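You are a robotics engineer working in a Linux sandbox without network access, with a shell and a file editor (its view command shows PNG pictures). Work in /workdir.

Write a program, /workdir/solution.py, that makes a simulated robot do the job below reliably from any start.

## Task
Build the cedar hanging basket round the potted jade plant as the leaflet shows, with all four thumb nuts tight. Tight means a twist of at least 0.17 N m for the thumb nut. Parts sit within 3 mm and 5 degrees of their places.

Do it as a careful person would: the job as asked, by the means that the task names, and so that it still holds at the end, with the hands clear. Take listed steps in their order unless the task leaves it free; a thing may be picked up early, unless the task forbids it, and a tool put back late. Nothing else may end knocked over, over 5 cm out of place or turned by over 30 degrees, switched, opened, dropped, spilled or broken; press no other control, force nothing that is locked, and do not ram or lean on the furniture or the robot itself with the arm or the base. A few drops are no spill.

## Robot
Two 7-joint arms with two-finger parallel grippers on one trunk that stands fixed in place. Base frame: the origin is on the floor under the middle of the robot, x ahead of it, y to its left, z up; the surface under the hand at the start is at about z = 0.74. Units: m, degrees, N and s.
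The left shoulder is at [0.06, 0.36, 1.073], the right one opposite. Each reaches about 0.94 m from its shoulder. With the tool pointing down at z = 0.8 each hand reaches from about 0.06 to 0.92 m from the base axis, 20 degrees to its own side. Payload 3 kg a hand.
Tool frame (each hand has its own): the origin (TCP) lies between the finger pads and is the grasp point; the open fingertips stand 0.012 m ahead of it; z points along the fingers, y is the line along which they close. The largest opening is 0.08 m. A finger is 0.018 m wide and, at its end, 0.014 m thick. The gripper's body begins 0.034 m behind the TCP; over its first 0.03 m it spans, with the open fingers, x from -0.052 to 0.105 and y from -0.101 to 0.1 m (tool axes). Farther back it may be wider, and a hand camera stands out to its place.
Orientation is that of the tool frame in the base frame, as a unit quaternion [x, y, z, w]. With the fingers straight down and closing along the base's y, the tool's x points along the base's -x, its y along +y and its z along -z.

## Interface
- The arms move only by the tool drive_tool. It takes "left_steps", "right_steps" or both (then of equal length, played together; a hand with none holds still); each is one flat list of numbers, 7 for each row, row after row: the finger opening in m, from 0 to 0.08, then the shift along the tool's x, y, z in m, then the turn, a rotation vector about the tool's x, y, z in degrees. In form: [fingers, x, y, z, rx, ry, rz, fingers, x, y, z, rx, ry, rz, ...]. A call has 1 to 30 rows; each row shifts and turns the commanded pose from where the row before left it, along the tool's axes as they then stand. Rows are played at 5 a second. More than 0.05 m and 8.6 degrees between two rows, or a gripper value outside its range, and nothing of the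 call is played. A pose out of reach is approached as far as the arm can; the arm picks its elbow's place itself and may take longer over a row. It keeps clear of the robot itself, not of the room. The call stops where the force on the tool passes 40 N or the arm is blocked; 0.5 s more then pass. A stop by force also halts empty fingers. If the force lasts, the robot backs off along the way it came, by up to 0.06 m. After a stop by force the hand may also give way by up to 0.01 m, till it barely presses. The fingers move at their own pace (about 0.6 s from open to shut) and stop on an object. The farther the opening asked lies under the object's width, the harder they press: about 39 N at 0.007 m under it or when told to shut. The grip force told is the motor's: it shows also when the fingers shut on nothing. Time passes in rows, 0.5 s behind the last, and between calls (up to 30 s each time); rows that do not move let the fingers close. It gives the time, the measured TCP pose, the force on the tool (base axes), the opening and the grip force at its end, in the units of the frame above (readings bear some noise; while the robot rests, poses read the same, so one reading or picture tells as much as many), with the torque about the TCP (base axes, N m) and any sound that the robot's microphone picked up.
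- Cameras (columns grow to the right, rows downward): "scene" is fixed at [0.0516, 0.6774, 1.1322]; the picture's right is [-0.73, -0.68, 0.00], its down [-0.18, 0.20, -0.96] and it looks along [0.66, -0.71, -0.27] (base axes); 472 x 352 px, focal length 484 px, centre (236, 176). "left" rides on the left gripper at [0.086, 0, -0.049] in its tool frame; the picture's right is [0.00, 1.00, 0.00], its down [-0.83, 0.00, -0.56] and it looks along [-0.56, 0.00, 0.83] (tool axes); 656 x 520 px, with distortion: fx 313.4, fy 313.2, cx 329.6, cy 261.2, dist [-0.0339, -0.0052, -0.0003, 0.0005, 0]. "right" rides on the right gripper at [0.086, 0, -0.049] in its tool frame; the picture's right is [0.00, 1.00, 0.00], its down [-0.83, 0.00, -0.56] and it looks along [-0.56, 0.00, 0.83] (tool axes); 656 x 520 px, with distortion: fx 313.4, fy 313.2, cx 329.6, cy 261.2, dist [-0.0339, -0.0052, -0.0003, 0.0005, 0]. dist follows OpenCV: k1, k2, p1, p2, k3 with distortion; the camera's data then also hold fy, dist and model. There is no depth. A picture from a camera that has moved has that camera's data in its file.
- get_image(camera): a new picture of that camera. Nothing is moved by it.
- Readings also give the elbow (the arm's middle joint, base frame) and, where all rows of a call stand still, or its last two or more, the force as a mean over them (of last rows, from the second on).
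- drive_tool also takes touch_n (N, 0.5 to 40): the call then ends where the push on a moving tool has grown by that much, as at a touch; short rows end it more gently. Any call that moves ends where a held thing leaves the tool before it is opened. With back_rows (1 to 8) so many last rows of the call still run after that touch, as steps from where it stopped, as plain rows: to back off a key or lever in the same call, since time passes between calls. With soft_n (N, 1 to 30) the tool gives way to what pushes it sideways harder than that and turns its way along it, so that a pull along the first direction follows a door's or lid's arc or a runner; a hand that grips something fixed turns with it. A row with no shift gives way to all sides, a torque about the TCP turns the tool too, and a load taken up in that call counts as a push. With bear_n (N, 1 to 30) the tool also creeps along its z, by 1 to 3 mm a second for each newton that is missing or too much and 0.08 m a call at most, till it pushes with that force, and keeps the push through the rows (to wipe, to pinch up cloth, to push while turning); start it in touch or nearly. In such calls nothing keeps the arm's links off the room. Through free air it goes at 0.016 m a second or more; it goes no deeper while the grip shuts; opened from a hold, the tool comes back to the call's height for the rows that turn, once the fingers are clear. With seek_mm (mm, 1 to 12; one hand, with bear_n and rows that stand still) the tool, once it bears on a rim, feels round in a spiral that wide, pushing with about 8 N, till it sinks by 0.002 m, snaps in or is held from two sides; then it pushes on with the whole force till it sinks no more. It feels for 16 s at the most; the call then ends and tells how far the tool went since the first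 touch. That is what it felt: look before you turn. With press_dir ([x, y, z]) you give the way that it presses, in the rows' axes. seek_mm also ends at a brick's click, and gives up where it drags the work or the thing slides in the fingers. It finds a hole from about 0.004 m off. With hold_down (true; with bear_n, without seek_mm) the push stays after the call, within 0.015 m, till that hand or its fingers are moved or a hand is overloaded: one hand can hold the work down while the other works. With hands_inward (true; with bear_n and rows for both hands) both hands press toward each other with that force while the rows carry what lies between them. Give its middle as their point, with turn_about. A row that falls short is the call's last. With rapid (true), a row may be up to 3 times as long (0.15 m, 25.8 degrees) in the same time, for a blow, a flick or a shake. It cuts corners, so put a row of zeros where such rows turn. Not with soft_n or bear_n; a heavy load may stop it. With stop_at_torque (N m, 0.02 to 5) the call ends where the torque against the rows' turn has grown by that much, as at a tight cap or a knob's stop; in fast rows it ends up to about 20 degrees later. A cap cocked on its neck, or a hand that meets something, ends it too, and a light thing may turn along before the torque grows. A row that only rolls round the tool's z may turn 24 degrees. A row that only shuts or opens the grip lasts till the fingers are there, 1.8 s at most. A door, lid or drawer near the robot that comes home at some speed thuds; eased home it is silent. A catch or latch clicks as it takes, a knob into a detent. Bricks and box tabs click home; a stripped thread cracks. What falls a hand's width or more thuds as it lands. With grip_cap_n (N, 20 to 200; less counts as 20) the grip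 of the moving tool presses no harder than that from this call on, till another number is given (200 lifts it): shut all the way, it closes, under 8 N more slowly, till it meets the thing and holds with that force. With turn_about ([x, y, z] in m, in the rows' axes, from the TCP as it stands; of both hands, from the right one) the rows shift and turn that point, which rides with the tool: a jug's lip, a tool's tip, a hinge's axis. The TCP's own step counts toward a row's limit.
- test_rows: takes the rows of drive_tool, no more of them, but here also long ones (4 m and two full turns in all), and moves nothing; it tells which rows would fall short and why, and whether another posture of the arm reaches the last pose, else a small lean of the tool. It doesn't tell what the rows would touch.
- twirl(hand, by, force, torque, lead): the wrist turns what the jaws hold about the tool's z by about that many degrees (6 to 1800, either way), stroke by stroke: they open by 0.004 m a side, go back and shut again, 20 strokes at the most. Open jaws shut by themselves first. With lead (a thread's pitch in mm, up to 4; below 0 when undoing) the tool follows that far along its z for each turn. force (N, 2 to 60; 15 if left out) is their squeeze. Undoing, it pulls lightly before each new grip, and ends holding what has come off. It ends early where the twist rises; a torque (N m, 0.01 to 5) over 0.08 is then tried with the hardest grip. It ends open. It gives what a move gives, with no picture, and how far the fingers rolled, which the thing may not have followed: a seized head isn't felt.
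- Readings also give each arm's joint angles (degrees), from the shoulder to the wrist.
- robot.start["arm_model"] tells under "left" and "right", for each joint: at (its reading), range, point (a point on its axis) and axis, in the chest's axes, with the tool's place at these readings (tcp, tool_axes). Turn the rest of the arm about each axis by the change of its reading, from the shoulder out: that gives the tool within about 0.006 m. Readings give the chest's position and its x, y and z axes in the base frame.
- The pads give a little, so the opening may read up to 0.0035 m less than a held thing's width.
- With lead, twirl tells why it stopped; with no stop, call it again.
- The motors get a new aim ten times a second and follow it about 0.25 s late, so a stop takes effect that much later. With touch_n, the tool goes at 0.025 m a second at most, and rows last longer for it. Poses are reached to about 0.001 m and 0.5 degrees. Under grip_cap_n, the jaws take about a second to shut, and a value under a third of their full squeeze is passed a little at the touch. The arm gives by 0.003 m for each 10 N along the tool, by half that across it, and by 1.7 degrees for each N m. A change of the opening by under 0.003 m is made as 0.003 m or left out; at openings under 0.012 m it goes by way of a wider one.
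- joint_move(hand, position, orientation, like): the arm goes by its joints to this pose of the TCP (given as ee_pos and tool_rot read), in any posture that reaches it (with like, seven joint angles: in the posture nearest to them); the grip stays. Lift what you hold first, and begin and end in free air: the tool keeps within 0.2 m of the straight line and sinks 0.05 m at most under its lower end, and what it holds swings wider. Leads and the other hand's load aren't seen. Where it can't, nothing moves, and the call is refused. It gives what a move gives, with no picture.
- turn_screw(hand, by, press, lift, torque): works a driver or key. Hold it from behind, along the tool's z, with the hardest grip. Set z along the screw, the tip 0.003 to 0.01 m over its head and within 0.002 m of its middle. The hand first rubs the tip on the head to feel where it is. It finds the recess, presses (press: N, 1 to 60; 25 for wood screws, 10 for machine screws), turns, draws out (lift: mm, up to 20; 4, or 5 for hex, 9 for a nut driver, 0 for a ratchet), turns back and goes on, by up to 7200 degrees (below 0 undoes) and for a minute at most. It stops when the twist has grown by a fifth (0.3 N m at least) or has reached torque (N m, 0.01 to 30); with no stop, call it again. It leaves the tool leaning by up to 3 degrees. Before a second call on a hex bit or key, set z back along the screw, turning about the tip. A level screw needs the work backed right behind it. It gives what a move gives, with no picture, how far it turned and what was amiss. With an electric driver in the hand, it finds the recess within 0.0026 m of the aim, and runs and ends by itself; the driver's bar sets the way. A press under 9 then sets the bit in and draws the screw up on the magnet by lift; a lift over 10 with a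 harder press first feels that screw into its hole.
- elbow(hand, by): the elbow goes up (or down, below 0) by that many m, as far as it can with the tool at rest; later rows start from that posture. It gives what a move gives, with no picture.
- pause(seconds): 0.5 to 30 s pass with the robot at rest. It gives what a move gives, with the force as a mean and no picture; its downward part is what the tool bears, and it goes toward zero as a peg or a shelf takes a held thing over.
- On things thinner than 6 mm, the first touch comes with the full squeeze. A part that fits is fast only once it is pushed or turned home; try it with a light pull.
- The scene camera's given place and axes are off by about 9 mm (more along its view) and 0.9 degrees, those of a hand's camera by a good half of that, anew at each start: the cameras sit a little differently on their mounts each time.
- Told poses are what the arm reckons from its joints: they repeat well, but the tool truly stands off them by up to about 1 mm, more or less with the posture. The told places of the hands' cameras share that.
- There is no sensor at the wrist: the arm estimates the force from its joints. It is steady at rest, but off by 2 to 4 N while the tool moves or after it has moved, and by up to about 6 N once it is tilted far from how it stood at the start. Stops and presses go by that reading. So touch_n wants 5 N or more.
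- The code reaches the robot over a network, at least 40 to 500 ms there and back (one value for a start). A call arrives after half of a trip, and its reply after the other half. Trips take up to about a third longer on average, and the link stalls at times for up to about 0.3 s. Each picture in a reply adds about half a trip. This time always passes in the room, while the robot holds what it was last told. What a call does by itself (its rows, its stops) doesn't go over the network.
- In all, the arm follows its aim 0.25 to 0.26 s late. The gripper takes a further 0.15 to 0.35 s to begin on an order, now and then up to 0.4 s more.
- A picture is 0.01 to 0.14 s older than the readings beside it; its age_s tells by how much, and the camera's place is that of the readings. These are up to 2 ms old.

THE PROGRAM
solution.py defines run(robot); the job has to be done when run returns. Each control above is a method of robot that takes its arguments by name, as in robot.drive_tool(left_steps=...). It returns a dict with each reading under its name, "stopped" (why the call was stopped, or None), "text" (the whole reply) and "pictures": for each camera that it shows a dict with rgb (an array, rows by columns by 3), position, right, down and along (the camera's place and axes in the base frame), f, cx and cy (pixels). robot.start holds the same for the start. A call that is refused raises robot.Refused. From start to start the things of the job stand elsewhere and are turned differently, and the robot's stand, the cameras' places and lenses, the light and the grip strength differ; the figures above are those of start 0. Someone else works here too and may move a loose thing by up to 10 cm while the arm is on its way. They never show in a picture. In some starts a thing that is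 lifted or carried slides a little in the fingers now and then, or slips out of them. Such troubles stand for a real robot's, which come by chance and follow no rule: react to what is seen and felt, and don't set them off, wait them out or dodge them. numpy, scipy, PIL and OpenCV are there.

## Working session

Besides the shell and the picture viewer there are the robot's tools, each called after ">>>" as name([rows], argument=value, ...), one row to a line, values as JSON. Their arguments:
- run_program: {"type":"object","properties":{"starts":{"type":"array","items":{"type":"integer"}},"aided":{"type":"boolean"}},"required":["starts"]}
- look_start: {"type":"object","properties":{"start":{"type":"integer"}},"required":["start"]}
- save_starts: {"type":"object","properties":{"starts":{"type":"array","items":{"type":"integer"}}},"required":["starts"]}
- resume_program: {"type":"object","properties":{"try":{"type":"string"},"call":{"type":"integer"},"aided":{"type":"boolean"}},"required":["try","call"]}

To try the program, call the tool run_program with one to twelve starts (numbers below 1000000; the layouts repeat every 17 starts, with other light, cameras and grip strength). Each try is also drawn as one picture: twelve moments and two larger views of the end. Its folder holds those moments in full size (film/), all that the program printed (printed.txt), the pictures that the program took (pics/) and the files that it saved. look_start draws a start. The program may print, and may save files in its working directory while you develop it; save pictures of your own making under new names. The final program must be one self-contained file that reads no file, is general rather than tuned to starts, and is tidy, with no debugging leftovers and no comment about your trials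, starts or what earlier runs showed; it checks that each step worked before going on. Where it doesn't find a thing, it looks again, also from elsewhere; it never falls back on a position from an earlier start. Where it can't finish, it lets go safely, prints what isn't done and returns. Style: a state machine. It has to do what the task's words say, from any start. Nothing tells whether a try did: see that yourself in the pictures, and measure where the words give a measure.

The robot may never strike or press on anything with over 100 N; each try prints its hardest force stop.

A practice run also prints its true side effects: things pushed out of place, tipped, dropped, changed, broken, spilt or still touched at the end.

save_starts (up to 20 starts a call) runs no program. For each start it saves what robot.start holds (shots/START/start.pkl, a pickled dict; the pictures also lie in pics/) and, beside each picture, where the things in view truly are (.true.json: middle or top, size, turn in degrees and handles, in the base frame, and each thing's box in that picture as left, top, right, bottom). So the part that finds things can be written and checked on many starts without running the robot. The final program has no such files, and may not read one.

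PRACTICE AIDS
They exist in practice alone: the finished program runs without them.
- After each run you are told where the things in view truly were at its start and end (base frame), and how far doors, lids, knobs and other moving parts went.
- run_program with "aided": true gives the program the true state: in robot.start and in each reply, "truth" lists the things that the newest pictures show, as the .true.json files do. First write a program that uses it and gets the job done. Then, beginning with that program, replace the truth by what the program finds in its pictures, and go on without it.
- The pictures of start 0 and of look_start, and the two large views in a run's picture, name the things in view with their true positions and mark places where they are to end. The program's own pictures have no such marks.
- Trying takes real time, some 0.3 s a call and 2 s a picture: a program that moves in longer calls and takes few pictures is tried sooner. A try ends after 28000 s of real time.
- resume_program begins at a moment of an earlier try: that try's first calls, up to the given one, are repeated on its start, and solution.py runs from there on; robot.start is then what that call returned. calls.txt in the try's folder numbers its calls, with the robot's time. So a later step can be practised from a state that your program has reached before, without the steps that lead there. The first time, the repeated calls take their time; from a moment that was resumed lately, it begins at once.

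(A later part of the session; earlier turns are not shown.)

```bash
cd /workdir; cat src/26_world.py
```

```text
# ---------------------------------------------------------------- planning

# A thing's way to a goal pose in one grip, and the loose things that have to go first.
Move = namedtuple("Move", "arm thing grip goal blockers")


class Stroke(namedtuple("Stroke", "arm low high")):
    """The yaws between which an arm's hand can turn at a rod without meeting the hanger."""

    @property
    def width(self):
        return self.high - self.low

    @property
    def middle(self):
        return (self.low + self.high) / 2


# Turned like this and standing about here, the basket offers each rod to one of the arms.
NUT_SITE = flat_pose(0.54, -0.04, 0, -33)
LEAST_STROKE = 70
UPPER_WORKS = np.vstack([SEATS[shape][0](shape.cloud) for shape in (PLANT, HANGER)])
WHOLE_BASKET = np.vstack([UPPER_WORKS, FLOOR.cloud] + [seat(SLAT.cloud) for seat in SEATS[SLAT]])


class World:
    """Where everything is, and what the hands can do there."""

    def __init__(self, arms, level, things, free, fixed):
        self.arms, self.level, self.things, self.free, self.fixed = arms, level, things, free, fixed
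        self.floor = next(thing for thing in things if thing.shape is FLOOR)
        self.goal, self.tight = None, []

    def loose(self, shape):
        return [thing for thing in self.things if thing.shape is shape and thing.loose]

    @property
    def standing(self):
        return [thing for thing in self.things if thing.base not in self.arms]

    def built(self, shape=None):
        return [thing for thing in self.things if thing.base is self.floor and shape in (None, thing.shape)]

    def open_seats(self, shape):
        """The seats that are next for a kind of part."""
        seats = [seat for seat in SEATS[shape] if all(seat.gap(thing.place)[0] > 0.016 for thing in self.built(shape))]
        return [seat for seat in seats if seat.p[2] < seats[0].p[2] + 0.001]

    def settle(self, part):
        """Counts a part as built in if it sits in an open seat; a nut, if it sits on its rod."""
        place = self.floor.pose.inverse() @ part.pose
        highest, tilt, turn = (THREAD_LENGTH, 8.0, 180.0) if part.shape is NUT else (0.0, 2.5, 3.0)
        for seat in self.open_seats(part.shape):
            aside, above = np.linalg.norm((place.p - seat.p)[:2]), place.p[2] - seat.p[2]
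            if aside < 0.0022 and -0.006 < above < highest + 0.003 and place.tilt < tilt and abs(wrap(place.yaw - seat.yaw, 180)) < turn:
                part.base, part.place = self.floor, flat_pose(*place.p[:2], seat.p[2] + np.clip(above, 0, highest), place.yaw)
        return not part.loose

    def seat_of(self, part):
        return min(SEATS[part.shape], key=lambda seat: seat.gap(part.place)[0])

    def stays(self, part, views):
        """Whether a part that was built in is still in its seat, as far as the views show it."""
        seen = Thing(part.shape, part.pose)
        share, count = fit(seen, views, [thing for thing in self.things if thing is not part], KNOWN, (0.004, 0.002))
        return count < 30 or share > 0.35 and (self.floor.pose @ self.seat_of(part)).gap(seen.pose)[0] < 0.003

    def room(self, *without):
        return Room([thing for thing in self.things if thing not in without], self.fixed, self.level)

    def access(self, arm, tool, opening, room, margin=0.0):
        """The loose things in the hand's way down to a pose; None if it can't go there."""
        if not (arm.chain.reaches(tool) and arm.chain.reaches(tool.raised(HOVER))):
            return None
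        hulls = arm_hulls(arm, tool, opening) + [hull for z in (0.02, 0.05) for hull in hand_hulls(tool.raised(z), opening)]
        return room.in_the_way(hulls, margin)

    def route(self, arm, goal):
        """Corners of a way up, across and down to a tool pose, as low as it is clear."""
        room, chain = self.room(arm.load), arm.chain

        def clear(tool, margin):
            hulls = arm_hulls(arm, tool, max(arm.opening, arm.width))
            hulls += thing_hull(arm.load.shape, tool @ arm.load.place, 0.004) if arm.load else []
            return chain.reaches(tool, 0.003, 3.0) and room.clear(hulls, margin)

        for margin in (0.012, 0.003, -0.001):
            ends = [arm.pose, goal]
            for z in np.arange(min(arm.pose.p[2], goal.p[2]), 1.26, 0.015):
                higher = [end.raised(max(0.0, z - end.p[2])) for end in ends]
                ends = [new if chain.reaches(new, 0.008, 3.0) else old for new, old in zip(higher, ends)]
                way = [ends[0]] + chain.path(*ends, 0.02, 6.0)
                if all(clear(tool, margin) for tool in way[::4] + way):
                    return ends + [goal]
        raise Trouble("no clear way for the %s hand" % arm.name)

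    # ------------------------------------------------------------ single moves

    def strain(self, arm, tool):
        posture = arm.chain.posture(tool)
        return 3 * max(0.0, 0.08 - posture.spare) + abs(posture.roll - arm.chain.roll_range.mean()) / 1500

    def grips(self, thing, uses):
        """The ways to reach for a thing where it is, as (cost, arm, grip)."""
        found = [(grip.cost + self.strain(arm, thing.pose @ grip.pose), arm, grip)
                 for grip in GRIPS[thing.shape] if grip.use in uses
                 for arm in self.arms if arm.chain.reaches(thing.pose @ grip.pose)]
        return sorted(found, key=lambda entry: entry[0])

    def transfer(self, things, goals, uses):
        """The best move of one of the things to one of the poses that goals(arm, grip) gives, or None."""
        options = []
        for thing in things:
            for cost, arm, grip in self.grips(thing, uses):
                options += [(cost + self.strain(arm, goal @ grip.pose) + thing.pose.gap(goal)[0] + thing.pose.gap(goal)[1] / 900,
                             Move(arm, thing, grip, goal, None)) for goal in goals(arm, grip) if arm.chain.reaches(goal @ grip.pose)]
        options.sort(key=lambda option: option[0])
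        rooms, best = {}, None
        for margin in (0.0015, 0.0):
            for _, move in options:
                if move.thing not in rooms:
                    rooms[move.thing] = self.room(move.thing)
                blockers = []
                for pose in (move.thing.pose, move.goal):
                    met = self.access(move.arm, pose @ move.grip.pose, move.grip.opening, rooms[move.thing], margin)
                    blockers = None if met is None else blockers + [thing for thing in met if thing not in blockers]
                    if blockers is None or best and len(blockers) >= len(best.blockers):
                        break
                else:
                    best = move._replace(blockers=blockers)
                    if not blockers:
                        return best
        return best

    def spots(self, thing, kept):
        """Poses for a thing on the bare table outside the cells `kept`, the nearest first."""
        taken = ~self.free | kept | footprint([Thing(FLOOR, self.goal or self.floor.pose)], 0.11 if thing.shape.tall else 0.03)
        for other in self.things:
            if other is not thing:
                wide = thing.shape.tall and other.shape.tall or PLANT in (thing.shape, other.shape)
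                taken = taken | footprint([other], 0.05 if wide else 0.028)
        found = []
        for turn in {SLAT: range(-90, 91, 30), HANGER: (-30, 0, 30), PLANT: (-45, 0, 45, 90)}.get(thing.shape, (0,)):
            yaw = thing.pose.yaw + turn
            outline = stencil(thing.shape, yaw, (-1, 1), 0.005).astype(np.float32)
            overlap = cv2.filter2D(taken.astype(np.float32), -1, outline)
            for x, y in GRID[::12, ::12][overlap[::12, ::12] < 0.5]:
                pose = flat_pose(x, y, self.level - thing.shape.low[2], yaw)
                far = [np.linalg.norm((pose.p - arm.chain.shoulder)[:2]) > 0.76 for arm in self.arms]
                if not all(far):
                    found.append((np.linalg.norm(pose.p - thing.pose.p) + abs(turn) / 1000 + 0.08 * any(far), pose))
        return [pose for _, pose in sorted(found, key=lambda entry: entry[0])]

    def holds(self, thing, uses, room, count=8):
        """The cheapest few (arm, grip) that nothing hinders."""
        found = []
        for margin in (0.0015, 0.0):
            for _, arm, grip in self.grips(thing, uses):
                if len(found) < count and self.access(arm, thing.pose @ grip.pose, grip.opening, room, margin) == []:
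                    found.append((arm, grip))
            if found:
                break
        return found

    def shift(self, thing, kept, good=None):
        """A move of a thing to the nearest good spot outside the cells `kept`, or None."""
        holds, room = self.holds(thing, (Use.BUILD, Use.CARRY), self.room(thing)), self.later_room(thing)
        good = good or (lambda pose: self.holds(Thing(thing.shape, pose), (Use.BUILD,), room, 1))
        for spot in self.spots(thing, kept)[:400] if holds else []:
            for arm, grip in holds:
                if self.access(arm, spot @ grip.pose, grip.opening + 0.006, room, 0.003) == []:
                    if good(spot):
                        return Move(arm, thing, grip, spot, [])
                    break
        return None

    def rake(self, thing, good=lambda pose: True):
        """A move that draws a slat nearer, to the first good place or else as far as it goes; or None."""
        room, best = self.room(thing), None
        for arm, grip in self.holds(thing, (Use.RAKE,), room, 4):
            way = unit(at_height(-(thing.pose @ grip.pose).R[:, 2], 0))
            if way @ unit(arm.chain.shoulder - thing.pose.p) < 0.3:
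                continue
            for length in np.arange(0.01, 0.13, 0.01):
                goal = thing.pose.shifted(length * way)
                if self.access(arm, goal @ grip.pose, grip.opening, room) != [] or not room.clear(thing_hull(SLAT, goal, 0.015 * (length > 0.02))):
                    break
                if length > 0.025 and good(goal.shifted(-0.01 * way)):
                    return Move(arm, thing, grip, goal, [])
                if length > 0.045 and (best is None or best.grip is grip and length < 0.075):
                    best = Move(arm, thing, grip, goal, [])
        return best

    def make_way(self, blockers, kept):
        """A move that gets one of these things out of the cells `kept`, or else frees one of them; or None."""
        for thing in sorted(blockers, key=lambda thing: thing.pose.p[0]):
            move = self.shift(thing, kept)
            if move:
                return move
        for thing in blockers:
            blocked = self.transfer([thing], lambda arm, grip: [thing.pose], (Use.BUILD, Use.CARRY))
            for other in blocked.blockers if blocked else []:
                move = self.shift(other, kept | around(thing.pose.p, 0.14))
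                if move:
                    return move
        return next(filter(None, map(self.rake, blockers)), None)

    def toward(self, things, goals):
        """The next move toward building one of the things in: that move itself, or one that prepares it."""
        direct = self.transfer(things, goals, (Use.BUILD,))
        if direct and not direct.blockers:
            return direct, True
        if direct:
            kept = around((direct.thing.pose @ direct.grip.pose).p, 0.13) | around(direct.goal.p, 0.13)
            move = self.make_way(direct.blockers, kept)
            if move:
                return move, False
        for thing in sorted(things, key=lambda thing: thing.pose.p[0]):
            def good(pose):
                old, thing.pose = thing.pose, pose
                move = self.transfer([thing], goals, (Use.BUILD,))
                thing.pose = old
                return move and not move.blockers

            raked = self.rake(thing, good)
            move = raked if raked and good(raked.goal) else self.shift(thing, False, good) or raked
            if move:
                return move, False
        move = self.make_way(things, around(self.floor.pose.p, 0.15))
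        if move is None:
            raise Trouble("no way to take the %s" % things[0].shape.name)
        return move, False

    def nut_goals(self, seat, strokes):
        """The nut is set on its rod halfway through a stroke."""
        tools = {stroke.arm: Pose(self.floor.pose(seat.p), tool_axes(stroke.middle, NUT_PITCH)) for stroke in strokes}
        return lambda arm, grip: [Pose(tools[arm].p, tools[arm].R @ grip.pose.R.T)] if arm in tools else []

    def seat_goals(self, shape):
        poses = [self.floor.pose @ seat @ flat_pose(0, 0, 0, yaw) for seat in self.open_seats(shape) for yaw in (0, 180)]
        return lambda arm, grip: poses

    # ------------------------------------------------------------ where the basket has to stand

    def strokes(self, floor, seat):
        """For each arm its widest stroke at a rod of the whole basket, with the floor at the pose `floor`."""
        room = Room([], np.vstack([self.fixed, floor(UPPER_WORKS)]), self.level)
        nut = floor(seat.p)
        for arm in self.arms:
            best, low = Stroke(arm, 0, 0), None
            for yaw in bearing(floor.p - nut) + np.arange(-70, 71, 5.0):
                tools = [Pose(nut + z * UP, tool_axes(yaw, NUT_PITCH)) for z in (0.009, 0.035)]
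                if all(arm.chain.reaches(tool) and room.clear(arm_hulls(arm, tool, 0.035)[1:]) for tool in tools):
                    low = yaw if low is None else low
                    best = Stroke(arm, low, yaw) if yaw - low > best.width else best
                else:
                    low = None
            yield best

    def workable(self, floor, least=LEAST_STROKE):
        """Whether all nuts can be turned with the floor at this pose."""
        return all(any(stroke.width >= least for stroke in self.strokes(floor, seat)) for seat in SEATS[NUT])

    def next_rod(self):
        """The seat of a nut that is hardest to work at, and the strokes that are good there."""
        choices = []
        for seat in self.open_seats(NUT):
            strokes = list(self.strokes(self.floor.pose, seat))
            widest = max(stroke.width for stroke in strokes)
            strokes = [stroke for stroke in strokes if stroke.width >= min(widest, 100)]
            choices.append(((len(strokes), widest), seat, strokes))
        return min(choices, key=lambda choice: choice[0])[1:]

    def later_room(self, thing):
        """The room round a thing once the whole basket stands at its site."""
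        others = [other for other in self.things if other is not thing]
        return Room(others, np.vstack([self.fixed, (self.goal or self.floor.pose)(WHOLE_BASKET)]), self.level)

    def tidy(self, kept=False):
        """A move that puts aside a thing that the whole basket would keep the hands from, or None."""
        site = self.goal or self.floor.pose
        empty, room = Room([], np.empty((0, 3)), self.level), Room([], site(WHOLE_BASKET), self.level)
        stranded = [thing for thing in self.things if thing.loose and np.linalg.norm(thing.pose.p - site.p) < 0.27
                    and self.holds(thing, (Use.BUILD,), empty, 1) and not self.holds(thing, (Use.BUILD,), room, 1)]
        return next(filter(None, (self.shift(thing, kept) for thing in stranded)), None)

    def sweep(self, goal):
        """The floor's poses on its way to a goal: toward the robot, then sideways, then round."""
        start = self.floor.pose
        corners = [start, Pose([goal.p[0], *start.p[1:]], start.R), Pose(goal.p, start.R), goal]
        poses = [start]
        for a, b in zip(corners, corners[1:]):
            count = int(max(a.gap(b)[0] / 0.03, a.gap(b)[1] / 6)) + 1
            poses += [a.nudged(a.twist_to(b) * (i + 1) / count) for i in range(count)]
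        return poses

    def slide(self, goal):
        """A move that slides the basket to a goal, or None."""
        bars = [thing.place for thing in self.built(SLAT)] or RAILS
        grips = [grip for bar in bars if bar.p[2] > max(bar.p[2] for bar in bars) - 0.01 for grip in bar_grips(bar)]
        whole, others = self.room(), self.room(self.floor, *self.built())
        poses = self.sweep(goal)
        swept = others.in_the_way([hull for pose in poses[1:] for hull in thing_hull(FLOOR, pose, 0.006)])
        options = [(grip.cost + self.strain(arm, self.floor.pose @ grip.pose) + self.strain(arm, goal @ grip.pose), arm, grip)
                   for grip in grips for arm in self.arms if swept is not None]
        best = None
        for _, arm, grip in sorted(options, key=lambda option: option[0]):
            met = [self.access(arm, pose @ grip.pose, grip.opening, others if i else whole) for i, pose in enumerate(poses[::2] + [goal])]
            rolls = [arm.chain.posture(pose @ grip.pose).roll for pose in poses]
            if None not in met and np.ptp(rolls) < 150:
                blockers = list(dict.fromkeys(sum(met, swept)))
                if best is None or len(blockers) < len(best.blockers):
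                    best = Move(arm, self.floor, grip, goal, blockers)
                if len(blockers) == len(swept):
                    break
        return best

    def toward_site(self):
        """The next move toward getting the basket to a workable place."""
        self.goal = self.goal or self.site()
        move = self.slide(self.goal)
        kept = footprint([Thing(FLOOR, pose) for pose in self.sweep(self.goal)], 0.015)
        if move and move.blockers:
            tools = [around((pose @ move.grip.pose).p, 0.12) for pose in (self.floor.pose, self.goal)]
            tall = any(thing.shape.tall for thing in move.blockers)
            move = self.make_way(move.blockers, kept | np.any(tools, 0) if tall else kept)
        elif move:
            move = self.tidy(kept) or move
        if move is None:
            self.goal = None
            raise Trouble("no way to bring the basket within reach")
        return move

    def site(self):
        """The workable pose for the floor that takes the least moving of things."""
        start, others = self.floor.pose, self.room(self.floor, *self.built())
        options = []
        for dx, dy, turn in product(np.arange(-0.04, 0.07, 0.02), np.arange(-0.08, 0.07, 0.02), (-5, 0, 5)):
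            goal = flat_pose(*NUT_SITE.p[:2] + (dx, dy), self.level, start.yaw + wrap(NUT_SITE.yaw - start.yaw, 90) + turn)
            hulls = [hull for pose in self.sweep(goal)[1:] for hull in thing_hull(FLOOR, pose, 0.006)]
            met = others.in_the_way(hulls + thing_hull(FLOOR, goal, 0.045))
            if met is not None:
                near = sum(thing.shape.tall and np.linalg.norm(thing.pose.p - goal.p) < 0.22 for thing in others.things)
                options.append((len(met) + near + 4 * np.hypot(dx, dy) + abs(turn) / 50, goal))
        options.sort(key=lambda option: option[0])
        for least in (LEAST_STROKE + 20, LEAST_STROKE + 5):
            for _, goal in options:
                if self.workable(goal, least) and self.slide(goal):
                    return goal
        raise Trouble("no place for the basket")


def around(point, radius):
    return np.linalg.norm(GRID - point[:2], axis=2) < radius
```

```bash
cd /workdir; cat src/30_skills.py
```

```text
# ---------------------------------------------------------------- handling things

IN_HAND = {SLAT: (0.003, 0.0004, 0.002, 1.0, 4.0, 1.0), PLANT: (0.002, 0.001, 0.002, 3.0, 0.7, 0),
           HANGER: (0.002, 0.0004, 0.002, 1.5, 4.0, 2.0), NUT: (0.0007, 0.0003, 0.0015, 0.5, 3.0, 0)}
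# The points of a part that lead the way onto the rods or into the ring, and how well they have to be lined up.
LEADS = {SLAT: (np.array([[-ROD_OFFSET, 0, -0.01], [ROD_OFFSET, 0, -0.01]]), 0.0011), PLANT: (np.zeros((1, 3)), 0.0012),
         HANGER: (CORNERS, 0.0011), NUT: (np.array([[0, 0, -0.008]]), 0.0007)}
THREAD_TURN = 6 * 360                 # a nut meets its seat after about so many degrees
FULL_TWIST = 0.36                     # N m; about all that the pads can pass on to a nut
PROOF_TWIST = 0.22                    # N m; a nut that bears this is tight


class Hands:
    """What the hands do. Each skill checks its result and raises Trouble if it is not as it should be."""

    def __init__(self, world):
        self.world = world

    # ------------------------------------------------------------ going and looking

    def follow_route(self, arm, tool):
        *corners, tool = self.world.route(arm, tool)
        arm.go(*corners)
        arm.raise_elbow()
        if corners[-1].gap(tool)[0] > 0.001:
            arm.go(tool)

    def park(self, arm):
        if arm.pose.gap(arm.parking)[0] > 0.02:
            self.follow_route(arm, arm.parking)

    def travel(self, arm, tool):
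        for other in self.world.arms:
            if other is not arm:
                self.park(other)
        self.follow_route(arm, tool)

    def locate(self, thing, views, give=STANDING, material=None):
        """Fits a thing to the views, of which the last one has to show it; in the end only by one material, if given."""
        before, scene = thing.pose, self.world.standing
        slats = [other for other in scene if other.base is thing and other.shape is SLAT]
        share, count = fit(thing, views[-1:], scene, give, (0.008, 0.004, 0.002), riders=slats)
        if share < 0.4 or count < 10:
            thing.pose = before
            raise Trouble("the %s is not where it should be" % thing.shape.name)
        fit(thing, views, scene, give, (0.003, 0.0015), material)

    def watch(self, arm):
        """A picture in which the load's pose in the hand is measured anew."""
        view, load = arm.look(), arm.load
        before = load.place
        share, _ = fit(load, [view], self.world.standing, IN_HAND[load.shape], (0.008, 0.004, 0.002, 0.0015), frame=view.tool)
        if share < 0.35:
            load.place = before
            raise Trouble("the %s has shifted in the hand" % load.shape.name)
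        view.held = [Thing(load.shape, load.pose)]
        return view

    # ------------------------------------------------------------ taking and letting go

    def reach_for(self, move):
        """Brings the open fingers down to their grip, by eye."""
        arm, thing, grip = move.arm, move.thing, move.grip
        arm.opening = grip.opening
        self.travel(arm, (thing.pose @ grip.pose).raised(HOVER))
        views = [arm.look()]
        give = STANDING if thing.pose.tilt < 1 else ANYHOW
        self.locate(thing, views, give)
        for _ in range(2):
            tool = thing.pose @ grip.pose
            if self.world.access(arm, tool, grip.opening, self.world.room(thing), -0.0015) != []:
                raise Trouble("the way to the %s is not free" % thing.shape.name)
            way = [tool.raised(0.035), tool] if len(views) == 1 else [tool]
            if not arm.move(*way, step=0.005, rest=3, touch_n=9):
                raise Trouble("the hand met something on its way to the %s" % thing.shape.name)
            arm.aim = arm.pose
            views.append(arm.look())
            self.locate(thing, views, give)
            if np.all(np.array(arm.pose.gap(thing.pose @ grip.pose)) < (0.0025, 2.0)):
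                break

    def grasp(self, arm, width):
        arm.jaws(0.0)
        if abs(arm.width - width) > 0.003:
            raise Trouble("the fingers did not close on what they should")

    def take(self, move):
        arm, thing = move.arm, move.thing
        self.reach_for(move)
        nominal = move.grip.pose.inverse()
        place = nominal.shifted(((arm.pose.inverse() @ thing.pose).p - nominal.p) * (1, 0, 1))
        self.grasp(arm, move.grip.width)
        arm.load, thing.base, thing.place = thing, arm, place
        arm.go(arm.aim.raised(0.02), step=0.005)

    def let_go(self, arm, opening):
        """Opens the fingers and draws the hand back up."""
        if arm.load:
            arm.load.rest_on(None)
            arm.load = None
        arm.play([opening, opening] + arm.chain.path(arm.aim, arm.aim.raised(0.02), 0.01))
        arm.go(arm.chain.within(arm.aim.raised(HOVER - 0.02)))

    def tool_for(self, arm, pose):
        """The tool's pose that puts the load at a pose."""
        return pose @ arm.load.place.inverse()

    def set_down(self, arm, goal, opening):
        thing = arm.load
        self.travel(arm, self.tool_for(arm, goal.raised(0.02)))
        self.watch(arm)
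        arm.go(self.tool_for(arm, goal.raised(0.006)))
        arm.move(arm.aim.shifted((goal.p[2] - thing.pose.p[2] - 0.001) * UP), step=0.002, rest=1, touch_n=6)
        self.let_go(arm, opening)
        thing.pose = flat_pose(*thing.pose.p[:2], goal.p[2], thing.pose.yaw)
        self.locate(thing, [arm.look()])

    # ------------------------------------------------------------ moving things on the table

    def perform(self, move):
        """Carries out a move that prepares the building."""
        arm, thing, grip = move.arm, move.thing, move.grip
        if grip.use is Use.SLIDE:
            self.slide(move)
        elif grip.use is Use.RAKE:
            self.rake(move)
        else:
            self.take(move)
            self.set_down(arm, move.goal, grip.opening)

    def slide(self, move):
        arm, floor = move.arm, move.thing
        self.reach_for(move)
        self.grasp(arm, move.grip.width)
        hold = floor.pose.inverse() @ arm.aim
        way = [pose @ hold for pose in self.world.sweep(move.goal)]
        arrived = arm.play([pose for a, b in zip(way, way[1:]) for pose in arm.chain.path(a, b, 0.016, 4.0)] + way[-1:] * 2)
        floor.pose = flat_pose(*(arm.pose @ hold.inverse()).p[:2], self.world.level, (arm.pose @ hold.inverse()).yaw)
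        self.let_go(arm, move.grip.opening)
        self.locate(floor, [arm.look()])
        if not arrived:
            raise Trouble("the basket stuck on its way")
        self.world.goal = None

    def rake(self, move):
        arm, slat = move.arm, move.thing
        shift = at_height(move.goal.p - slat.pose.p, 0)
        self.reach_for(move)
        arm.move(arm.aim.shifted(shift), step=0.005, rest=1, touch_n=15)
        arm.go(arm.aim.shifted(-0.004 * unit(shift)), step=0.005)
        slat.pose = slat.pose.shifted(shift - 0.003 * unit(shift))
        arm.go(arm.chain.within(arm.aim.raised(HOVER)))
        self.locate(slat, [arm.look()])

    # ------------------------------------------------------------ building parts in

    def line_up(self, arm, seat):
        """Brings the load to just above the rods' tips, over its seat (a pose in the floor's frame).

        Returns the level shift that is still to be made on the way down.
        """
        load, floor = arm.load, self.world.floor
        leads, tolerance = LEADS[load.shape]
        entry = seat.raised(ROD_TOP - seat.p[2] - load.shape.low[2])
        over = self.tool_for(arm, (floor.pose @ entry).raised(0.015))
        aside = {SLAT: at_height(floor.pose.p - over.p, 0), NUT: 0.035 * over.R[:, 1]}.get(load.shape, np.zeros(3))
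        self.travel(arm, over.shifted(aside))
        views = []
        for attempt in range(5):
            if attempt:
                tool = self.tool_for(arm, self.corrected(load, (floor.pose @ entry).raised(0.004)))
                arm.go(tool.raised(0.01), tool, step=0.02)
            views = views[:1] + [self.watch(arm)]
            self.locate(floor, views, KNOWN, "steel" if load.shape is NUT else None)
            misses = ((floor.pose @ entry)(leads) - load.pose(leads)) * (1, 1, 0)
            if attempt and np.linalg.norm(misses, axis=1).max() < tolerance:
                break
        return 0.6 * misses.mean(0)

    @staticmethod
    def corrected(load, goal):
        """The goal, but with as much of the load's present turn as is too small for the wrist to set right."""
        twist = load.pose.twist_to(goal)
        twist[3:5] *= np.degrees(np.linalg.norm(twist[3:5])) > 0.8
        twist[5] *= load.shape is not NUT and abs(np.degrees(twist[5])) > 0.25
        return load.pose.nudged(twist)

    def build_in(self, move):
        """Takes a slat, the plant or the hanger and lowers it into its seat."""
        arm, part, floor = move.arm, move.thing, self.world.floor
        seat = floor.pose.inverse() @ move.goal
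        self.take(move)
        miss = self.line_up(arm, seat)
        held = part.place
        free = arm.move(arm.aim.shifted(miss - 0.014 * UP), step=0.002, rest=3, touch_n=9)
        self.watch(arm)
        if not free or held.gap(part.place)[1] > 2.0:
            raise Trouble("the %s caught on its way in" % part.shape.name)
        for above, step in ((0.004, 0.005), (-0.001, 0.002)):
            drop = (floor.pose @ seat).p[2] + above - part.pose.p[2]
            if drop < 0 and not arm.move(arm.aim.raised(drop), step=step, rest=2, touch_n=9):
                break
        if part.pose.p[2] - (floor.pose @ seat).p[2] > 0.005:
            raise Trouble("the %s stuck above its seat" % part.shape.name)
        hold = part.place.inverse()
        self.let_go(arm, move.grip.opening)
        part.pose = flat_pose(*part.pose.p[:2], (floor.pose @ seat).p[2], part.pose.yaw)
        self.inspect(arm, part)
        if part.shape is PLANT:
            self.centre(move._replace(grip=move.grip._replace(pose=Pose(move.grip.pose.p, hold.R))))
        if not self.world.settle(part):
            raise Trouble("the %s does not sit in its seat" % part.shape.name)

    def inspect(self, arm, part):
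        """Measures the basket and a part that was just put into it, in one picture."""
        view = arm.look()
        self.locate(self.world.floor, [view], KNOWN)
        self.locate(part, [view], KNOWN if part.shape is PLANT else SEATED)

    def centre(self, move):
        """The ring leaves the pot more play than its place allows: this shifts it to the middle."""
        arm, plant, floor = move.arm, move.thing, self.world.floor
        lead = np.zeros(3)
        for attempt in range(4):
            miss = at_height(floor.pose.p - plant.pose.p, 0)
            if np.linalg.norm(miss) < 0.0013:
                break
            lead += 0.7 * miss * (attempt > 0)
            arm.go((plant.pose @ move.grip.pose).raised(0.02), plant.pose @ move.grip.pose, step=0.01)
            self.grasp(arm, move.grip.width)
            start, end = arm.aim, arm.aim.shifted(miss + lead)
            arm.move(start.raised(0.004), end.raised(0.004), end, step=0.002, rest=2, touch_n=12)
            self.let_go(arm, move.grip.opening)
            plant.pose = plant.pose.shifted(miss)
            self.inspect(arm, plant)

    def start_nut(self, move):
        """Takes a nut and sets it on its rod."""
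        arm, nut, floor = move.arm, move.thing, self.world.floor
        seat = floor.pose.inverse() @ move.goal
        self.take(move)
        miss = self.line_up(arm, seat)
        depth = (floor.pose @ seat).p[2] + THREAD_LENGTH - nut.pose.p[2]
        arm.move(arm.aim.shifted(at_height(miss, depth - 0.001)), step=0.0015, rest=2, touch_n=7)
        if nut.pose.p[2] - (floor.pose @ seat).p[2] > THREAD_LENGTH + 0.0025:
            arm.play([arm.aim] * 2, bear_n=8, seek_mm=3, press_dir=[float(v) for v in -UP @ arm.pose.R])
        self.watch(arm)
        if nut.pose.p[2] - (floor.pose @ seat).p[2] > THREAD_LENGTH + 0.0025:
            raise Trouble("the nut did not go onto its rod")
        self.let_go(arm, move.grip.opening)
        self.locate(nut, [arm.look()], SEATED)
        if not self.world.settle(nut):
            raise Trouble("the nut does not sit on its rod")

    def tighten(self, nut):
        """Turns a nut down, stroke by stroke, till it has stood the twist three times running."""
        world, seat = self.world, self.world.seat_of(nut)
        stroke = max(world.strokes(world.floor.pose, seat), key=lambda s: min(s.width, 100) - s.arm.pose.gap(nut.pose)[0])
        if stroke.width < 30:
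            raise Trouble("there is no room to turn the nut")
        arm = stroke.arm
        self.reach_for(Move(arm, nut, nut_grip(stroke.middle - nut.pose.yaw), nut.pose, []))
        axis = at_height(nut.pose.p, world.level + seat.p[2])

        def tool(yaw):
            return nut_grip(yaw).pose.shifted(axis)

        turned, stood, unloaded = 0.0, 0, []
        while stood < 3:
            if turned > THREAD_TURN + 720:
                raise Trouble("the nut does not tighten")
            arrived = arm.play([0.035] + arm.chain.path(arm.aim, tool(stroke.high)) + [tool(stroke.high), 0.0])
            if not arrived or abs(arm.width - nut_grip(0).width) > 0.003:
                raise Trouble("the fingers did not close on the nut")
            unloaded.append(arm.torque[2])
            limit = (FULL_TWIST if turned < THREAD_TURN + 180 else PROOF_TWIST) + np.median(unloaded) - arm.torque[2]
            width, pace = (min(stroke.width, 45), 2.5) if stood or turned + stroke.width > THREAD_TURN - 60 else (stroke.width, 8.0)
            free = arm.move(tool(stroke.high - width), turn=pace, rest=1, stop_at_torque=float(max(limit, 0.1)))
            if not free and "torque" not in arm.stopped:
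                raise Trouble("the hand was stopped at the nut: %s" % arm.stopped)
            turned += wrap(stroke.high - arm.pose.yaw - 180)
            stood = 0 if free else stood + 1
        self.let_go(arm, 0.035)
        nut.place = Pose(seat.p)
        self.inspect(arm, nut)
        above, nut.place = nut.place.p[2] - seat.p[2], Pose(seat.p)
        if above > 0.003:
            raise Trouble("the nut is stuck above its seat")
        world.tight.append(nut)

    def overview(self, arm):
        """A picture of the whole basket from an arm's side."""
        floor = self.world.floor.pose
        yaw = bearing(floor.p - arm.chain.shoulder)
        self.travel(arm, Pose(floor.p - 0.05 * heading(yaw) + 0.37 * UP, tool_axes(yaw, 5)))
        return arm.look()

    # ------------------------------------------------------------ after trouble

    def free(self, arm):
        """Puts down what a hand still holds, and raises it."""
        if arm.load:
            arm.jaws(0.0)
        if arm.load and arm.width > 0.003:
            self.put_away(arm)
        elif arm.load or arm.pose.p[2] < self.world.level + 0.3:
            self.let_go(arm, min(max(arm.opening, arm.width + 0.008, 0.02), OPEN))

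    def put_away(self, arm):
        load, opening = arm.load, min(arm.width + 0.012, OPEN)
        room = self.world.room(load)
        for spot in self.world.spots(load, False):
            if self.world.access(arm, self.tool_for(arm, spot), opening, room, 0.003) == []:
                arm.move(arm.aim.raised(0.02), step=0.005, rest=1)
                return self.set_down(arm, spot, opening)
        raise Trouble("there is no room to put the %s down" % load.shape.name)
```

```bash
cd /workdir; cat src/40_job.py src/x_log.py
```

```text
# ---------------------------------------------------------------- the job

# Where each hand looks from to take stock: x, y, z, yaw and pitch of the tool.
SURVEY = {"left": [(0.48, 0.16, 1.05, 0, 25), (0.62, 0.15, 1.06, 0, 10), (0.58, 0.10, 1.03, 55, 0), (0.58, 0.10, 1.03, 0, -5),
                   (0.58, 0.10, 1.03, -70, 0), (0.60, 0.10, 1.03, -130, 10), (0.68, 0.10, 1.03, -185, 0),
                   (0.74, 0.12, 1.08, -180, 25)],
          "right": [(0.50, -0.32, 1.05, 0, 25), (0.62, -0.42, 1.08, 0, 10), (0.66, -0.52, 1.08, 50, 10),
                    (0.72, -0.25, 1.08, -55, 10), (0.58, -0.08, 1.03, -55, 0), (0.58, -0.08, 1.03, 0, -5),
                    (0.58, -0.04, 1.03, 70, 0), (0.60, -0.04, 1.03, 130, 10), (0.68, -0.04, 1.03, 185, 0),
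                    (0.74, -0.32, 1.08, 170, 25)]}
NOMINAL_LEVEL = 0.74
MOST_TROUBLES = 25


class State(Enum):
    SURVEY = "find the parts"
    SITE = "bring the basket's floor within reach"
    SLATS = "stack the slats"
    PLANT = "set the plant in the ring"
    HANGER = "put the hanger on the rods"
    NUTS = "put the nuts on and tighten them"
    CHECK = "check the basket"
    RECOVER = "free the hands"
    STOP = "stand clear"
    DONE = "done"


class Job:
    """The state machine. Each state is a method of its name that returns the next state."""

    def __init__(self, robot):
        self.robot = robot
        self.arms = [Arm(robot, name) for name in HANDS]
        self.world = self.hands = None
        self.troubles, self.astray = 0, []

    def run(self, state=State.SURVEY):
        while state is not State.DONE:
            try:
                state = getattr(self, state.name.lower())()
            except (Trouble, self.robot.Refused) as trouble:
                print("Trouble (%s): %s" % (state.value, trouble))
                self.troubles += 1
                state = State.DONE if state is State.STOP else State.RECOVER if self.troubles < MOST_TROUBLES else State.STOP

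    def look_round(self, arm):
        """One hand's views of the table; after each trouble from slightly other places."""
        lift = max([thing.cloud[:, 2].max() - 0.99 for thing in self.world.things] + [0.0]) if self.world else 0.0
        aside = min(0.015 * self.troubles, 0.04) * heading(137.5 * self.troubles)
        poses = [arm.chain.within(Pose(aside + (x, y, z + lift), tool_axes(yaw, pitch))) for x, y, z, yaw, pitch in SURVEY[arm.name]]
        views = []
        arm.opening = OPEN
        for pose in poses:
            if self.world:
                self.hands.travel(arm, pose)
            else:
                arm.go(pose)
            views.append(arm.look())
        return views

    def survey(self):
        views, levels = [], []
        for arm, other in zip(self.arms, self.arms[::-1]):
            if not self.world:
                other.go(Pose(at_height(other.pose.p, 1.12), other.pose.R), other.parking)
                arm.go(Pose(at_height(arm.pose.p, 1.08), arm.pose.R))
            own = self.look_round(arm)
            levels.append(self.world.level if self.world else calibrate(arm.lens, own, NOMINAL_LEVEL))
            views += own
        if None in levels:
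            raise Trouble("the cameras could not be calibrated")
        finder = Finder(views, float(np.mean(levels)))
        things = finder.kit(self.world.things if self.world else [])
        missing = [shape.name for shape in KIT if sum(thing.shape is shape for thing in things) < KIT[shape]]
        if missing:
            raise Trouble("not found: " + ", ".join(missing))
        if self.world:
            self.world.things = things
            for thing in sorted(things, key=lambda thing: thing.pose.p[2]):
                if thing.loose:
                    self.world.settle(thing)
        else:
            self.world = World(self.arms, finder.level, things, *finder.surroundings(things))
            self.hands = Hands(self.world)
        return State.SITE

    def site(self):
        world = self.world
        if world.built(HANGER) or world.workable(world.floor.pose):
            world.goal = None
            move = None if world.built() else world.tidy()
        else:
            move = world.toward_site()
        if move is None:
            return State.SLATS
        self.hands.perform(move)
        return State.SITE

    def build(self, shape, state, following):
        """One move toward building in all parts of a kind."""
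        if not self.world.loose(shape):
            return following
        move, direct = self.world.toward(self.world.loose(shape), self.world.seat_goals(shape))
        (self.hands.build_in if direct else self.hands.perform)(move)
        return state

    def slats(self):
        return self.build(SLAT, State.SLATS, State.PLANT)

    def plant(self):
        return self.build(PLANT, State.PLANT, State.HANGER)

    def hanger(self):
        return self.build(HANGER, State.HANGER, State.NUTS)

    def nuts(self):
        world = self.world
        slack = [nut for nut in world.built(NUT) if nut not in world.tight]
        if slack:
            self.hands.tighten(slack[0])
        elif world.loose(NUT):
            move, direct = world.toward(world.loose(NUT), world.nut_goals(*world.next_rod()))
            (self.hands.start_nut if direct else self.hands.perform)(move)
        else:
            return State.CHECK
        return State.NUTS

    def check(self):
        world = self.world
        views = [self.hands.overview(arm) for arm in self.arms]
        self.hands.locate(world.floor, views, KNOWN)
        self.astray = [part for part in world.built() if not world.stays(part, views)]
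        return State.STOP

    def recover(self):
        for arm in self.arms if self.world else []:
            self.hands.free(arm)
        return State.SURVEY

    def stop(self):
        for lack in self.lacks():
            print("Not done:", lack)
        for arm in self.arms if self.world else []:
            if arm.load or arm.opening == 0:
                self.hands.free(arm)
            self.hands.park(arm)
        return State.DONE

    def lacks(self):
        if not self.world:
            return ["the parts were not found, so nothing is built"]
        counts = [(len(self.world.loose(shape)), shape.name, "not built in") for shape in SEATS]
        counts.append((KIT[NUT] - len(self.world.tight), NUT.name, "not tight"))
        counts += [(1, part.shape.name, "not seen in its place") for part in self.astray]
        return ["%d x %s %s" % count for count in counts if count[0]]


def run(robot):
    Job(robot).run()


import pickle, time, builtins, os, copy, traceback
_LOG = open("log.txt", "w")
_CLOCK = [0.0]; _CALLS = [0]; _JOB = []; _TRUTH = [None]
def log(*a):
    _LOG.write("%7.1f " % _CLOCK[0] + " ".join(str(x) for x in a) + "\n"); _LOG.flush()
np.set_printoptions(precision=4, suppress=True, linewidth=200)
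_read, _fit, _locate, _watch = Arm.read, fit, Hands.locate, Hands.watch
_COUNT = [0]
_NAMES = {"floor": "basket floor", "slat": "cedar slat", "plant": "potted jade plant", "hanger": "basket hanger", "nut": "thumb nut"}
def _look2(self):
    r = self.robot.get_image(camera=self.name)
    v = View(r["pictures"][self.name], self.pose, self.width, self.lens)
    _COUNT[0] += 1; v.number = _COUNT[0]; _TRUTH[0] = r.get("truth")
    pic = dict(r["pictures"][self.name]); pic["rgb"] = cv2.imencode(".png", pic["rgb"], [cv2.IMWRITE_PNG_COMPRESSION, 1])[1]
    l = self.lens; told = self.pose; self.pose = v.tool
    W = _JOB[0].world if _JOB else None
    world = [(t.shape.name, t.pose.p, t.pose.R) for t in W.things] if W else []
    held = [i for i, t in enumerate(W.things) if t is self.load] if W else []
    pickle.dump(dict(hand=self.name, picture=pic, p=told.p, R=told.R, width=self.width, truth=r.get("truth"), clock=_CLOCK[0], world=world, held=held,
                     lens=(l.mount.p, l.mount.R, l.told_axes, l.balance)), open("v%03d.pkl" % _COUNT[0], "wb"))
    log("  look", _COUNT[0], self.name)
    return v
def _read2(self, reply):
    _read(self, reply); _CLOCK[0] = reply["clock"]
    extra = {k: v for k, v in reply.items() if not k.startswith(("left", "right", "chest")) and k not in ("stops so far", "text", "pictures", "truth", "clock", "stopped", "arm_model", "scene")}
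    log("    .", _CALLS[0], self.name[0], self.pose.p, "yaw %.1f tilt %.1f" % (wrap(self.pose.yaw + 180), 180 - self.pose.tilt), "F", self.force, "Tz %.2f" % self.torque[2], "w", self.width, "g%.0f" % reply[self.name + "_gripper_force"],
        "q", np.round(reply[self.name + '_joint angles']).astype(int), "el %.2f" % ((self.elbow - self.chain.shoulder) @ heading(bearing(self.chain.posture(self.pose).wrist.p - self.chain.shoulder) + 90)), "STOP " + str(self.stopped) if self.stopped else "", extra or "",
        {k: v for k, v in reply.items() if "short" in k} or "")
def truth_of(thing):
    T = [t for t in (_TRUTH[0] or []) if t["name"] == _NAMES[thing.shape.name]]
    if not T: return ""
    t = min(T, key=lambda t: np.linalg.norm(thing.middle - t["centre"]))
    return "ERR %s yaw %.1f tilt %.1f/%s" % (np.round(1000 * (thing.middle - t["centre"]), 1), wrap(thing.pose.yaw - t["yaw"], 180), thing.pose.tilt, t["tilt"])
_QUIET = [False]
def fit(thing, views, *a, **k):
    before = thing.pose; r = _fit(thing, views, *a, **k)
    if not _QUIET[0]:
        t = before.twist_to(thing.pose)
        log("      fit", thing.shape.name, "held" if k.get("frame") else [v.number for v in views], "%.2f/%d" % r, "by", np.round(1000 * t[:3], 1), np.round(np.degrees(t[3:]), 1), truth_of(thing))
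    return r
Arm.look, Arm.read = _look2, _read2
def _traced(cls, name, show=lambda *a, **k: "", after=None):
    old = getattr(cls, name)
    def new(self, *a, **k):
        log(name.upper(), show(*a, **k)); r = old(self, *a, **k)
        if after: log("  ->", name, after(r))
        return r
    setattr(cls, name, new)
def _say(m): return "%s %s %s %s yaw %.0f -> %s yaw %.0f open %.3f" % (m.arm.name, m.grip.use.name, m.thing.shape.name, m.thing.pose.p, m.thing.pose.yaw, m.goal.p, m.goal.yaw, m.grip.opening)
for _n in ("perform", "build_in", "start_nut"): _traced(Hands, _n, _say)
_traced(Hands, "line_up", after=lambda r: np.round(1000 * r, 2))
_traced(Hands, "tighten", lambda nut: nut.pose.p)
_traced(Hands, "put_away")
_SHAPES = {s.name: s for s in KIT}
def _dump(job, state):
    W = job.world
    if not W or any(a.load for a in job.arms): return
    pickle.dump(dict(state=state, level=W.level, free=np.packbits(W.free), fixed=W.fixed.astype(np.float32), goal=W.goal and (W.goal.p, W.goal.R), troubles=job.troubles,
                     things=[(t.shape.name, t.place.p, t.place.R, t.base is not None, t in W.tight) for t in W.things],
                     arms=[(a.pose.p, a.pose.R, a.opening, a.lens.mount.p, a.lens.mount.R, a.lens.told_axes, a.lens.balance) for a in job.arms], start=job.start),
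                open("s%04d.pkl" % _CALLS[0], "wb"))
def _stated(name):
    old = getattr(Job, name)
    def new(self):
        log("STATE", name, "call", _CALLS[0]); _dump(self, name.upper()); _QUIET[0] = name == "survey"; t = time.process_time()
        try: return old(self)
        except (Trouble, self.robot.Refused) as e:
            log("TROUBLE", e, "|", " ".join("%s:%d" % (f.name, f.lineno) for f in traceback.extract_tb(e.__traceback__)[1:] if f.name != "new")); raise
        finally:
            if name == "survey" and self.world:
                for x in self.world.things: log("      ", x.shape.name, x.pose.p, "%.0f %.0f" % (x.pose.yaw, x.pose.tilt), "built" if x.base else "")
    setattr(Job, name, new)
for _s in State:
    if _s is not State.DONE: _stated(_s.name.lower())
class _Counted:
    def __init__(self, robot): self._r = robot
    def __getattr__(self, name):
        x = getattr(self._r, name)
        if name in ("start", "Refused"): return x
        def call(*a, **k):
            _CALLS[0] += 1
            return x(*a, **k)
        return call
def restore(robot, path):
    d = pickle.load(open(path, "rb")); now = robot.start
    class R:
        start = d["start"]
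    job = Job(R); job.robot = robot; job.start = d["start"]; job.troubles = d["troubles"]
    for a, (p, R_, o, mp, mR, ta, b) in zip(job.arms, d["arms"]):
        a.robot = robot; a.aim = a.pose = Pose(p, R_); a.opening = a.width = o; a.lens.mount = Pose(mp, mR); a.lens.told_axes = ta; a.lens.balance = b
    things = [Thing(_SHAPES[n], Pose(p, R_)) for n, p, R_, _, _ in d["things"]]
    W = job.world = World(job.arms, d["level"], things, np.unpackbits(d["free"])[:GRID[..., 0].size].reshape(GRID.shape[:2]) > 0, d["fixed"].astype(float))
    for t, x in zip(things, d["things"]):
        t.base = W.floor if x[3] else None
        if x[4]: W.tight.append(t)
    W.goal = d["goal"] and Pose(*d["goal"]); job.hands = Hands(W)
    return job, State[d["state"]]
RESUME = None; EXPERIMENT = None
def run(robot):
    robot = _Counted(robot)
    if RESUME:
        job, state = restore(robot, RESUME); _CALLS[0] = int(RESUME[-8:-4])
    else:
        job, state = Job(robot), State.SURVEY
        job.start = {k: v for k, v in robot.start.items() if k not in ("truth", "pictures")}
        job.start["pictures"] = {h: {k: v for k, v in robot.start["pictures"][h].items() if k != "rgb"} for h in HANDS}
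    _JOB.append(job)
    try: EXPERIMENT(job, state) if EXPERIMENT else job.run(state)
    finally: log("END cpu %.0f" % time.process_time())
```

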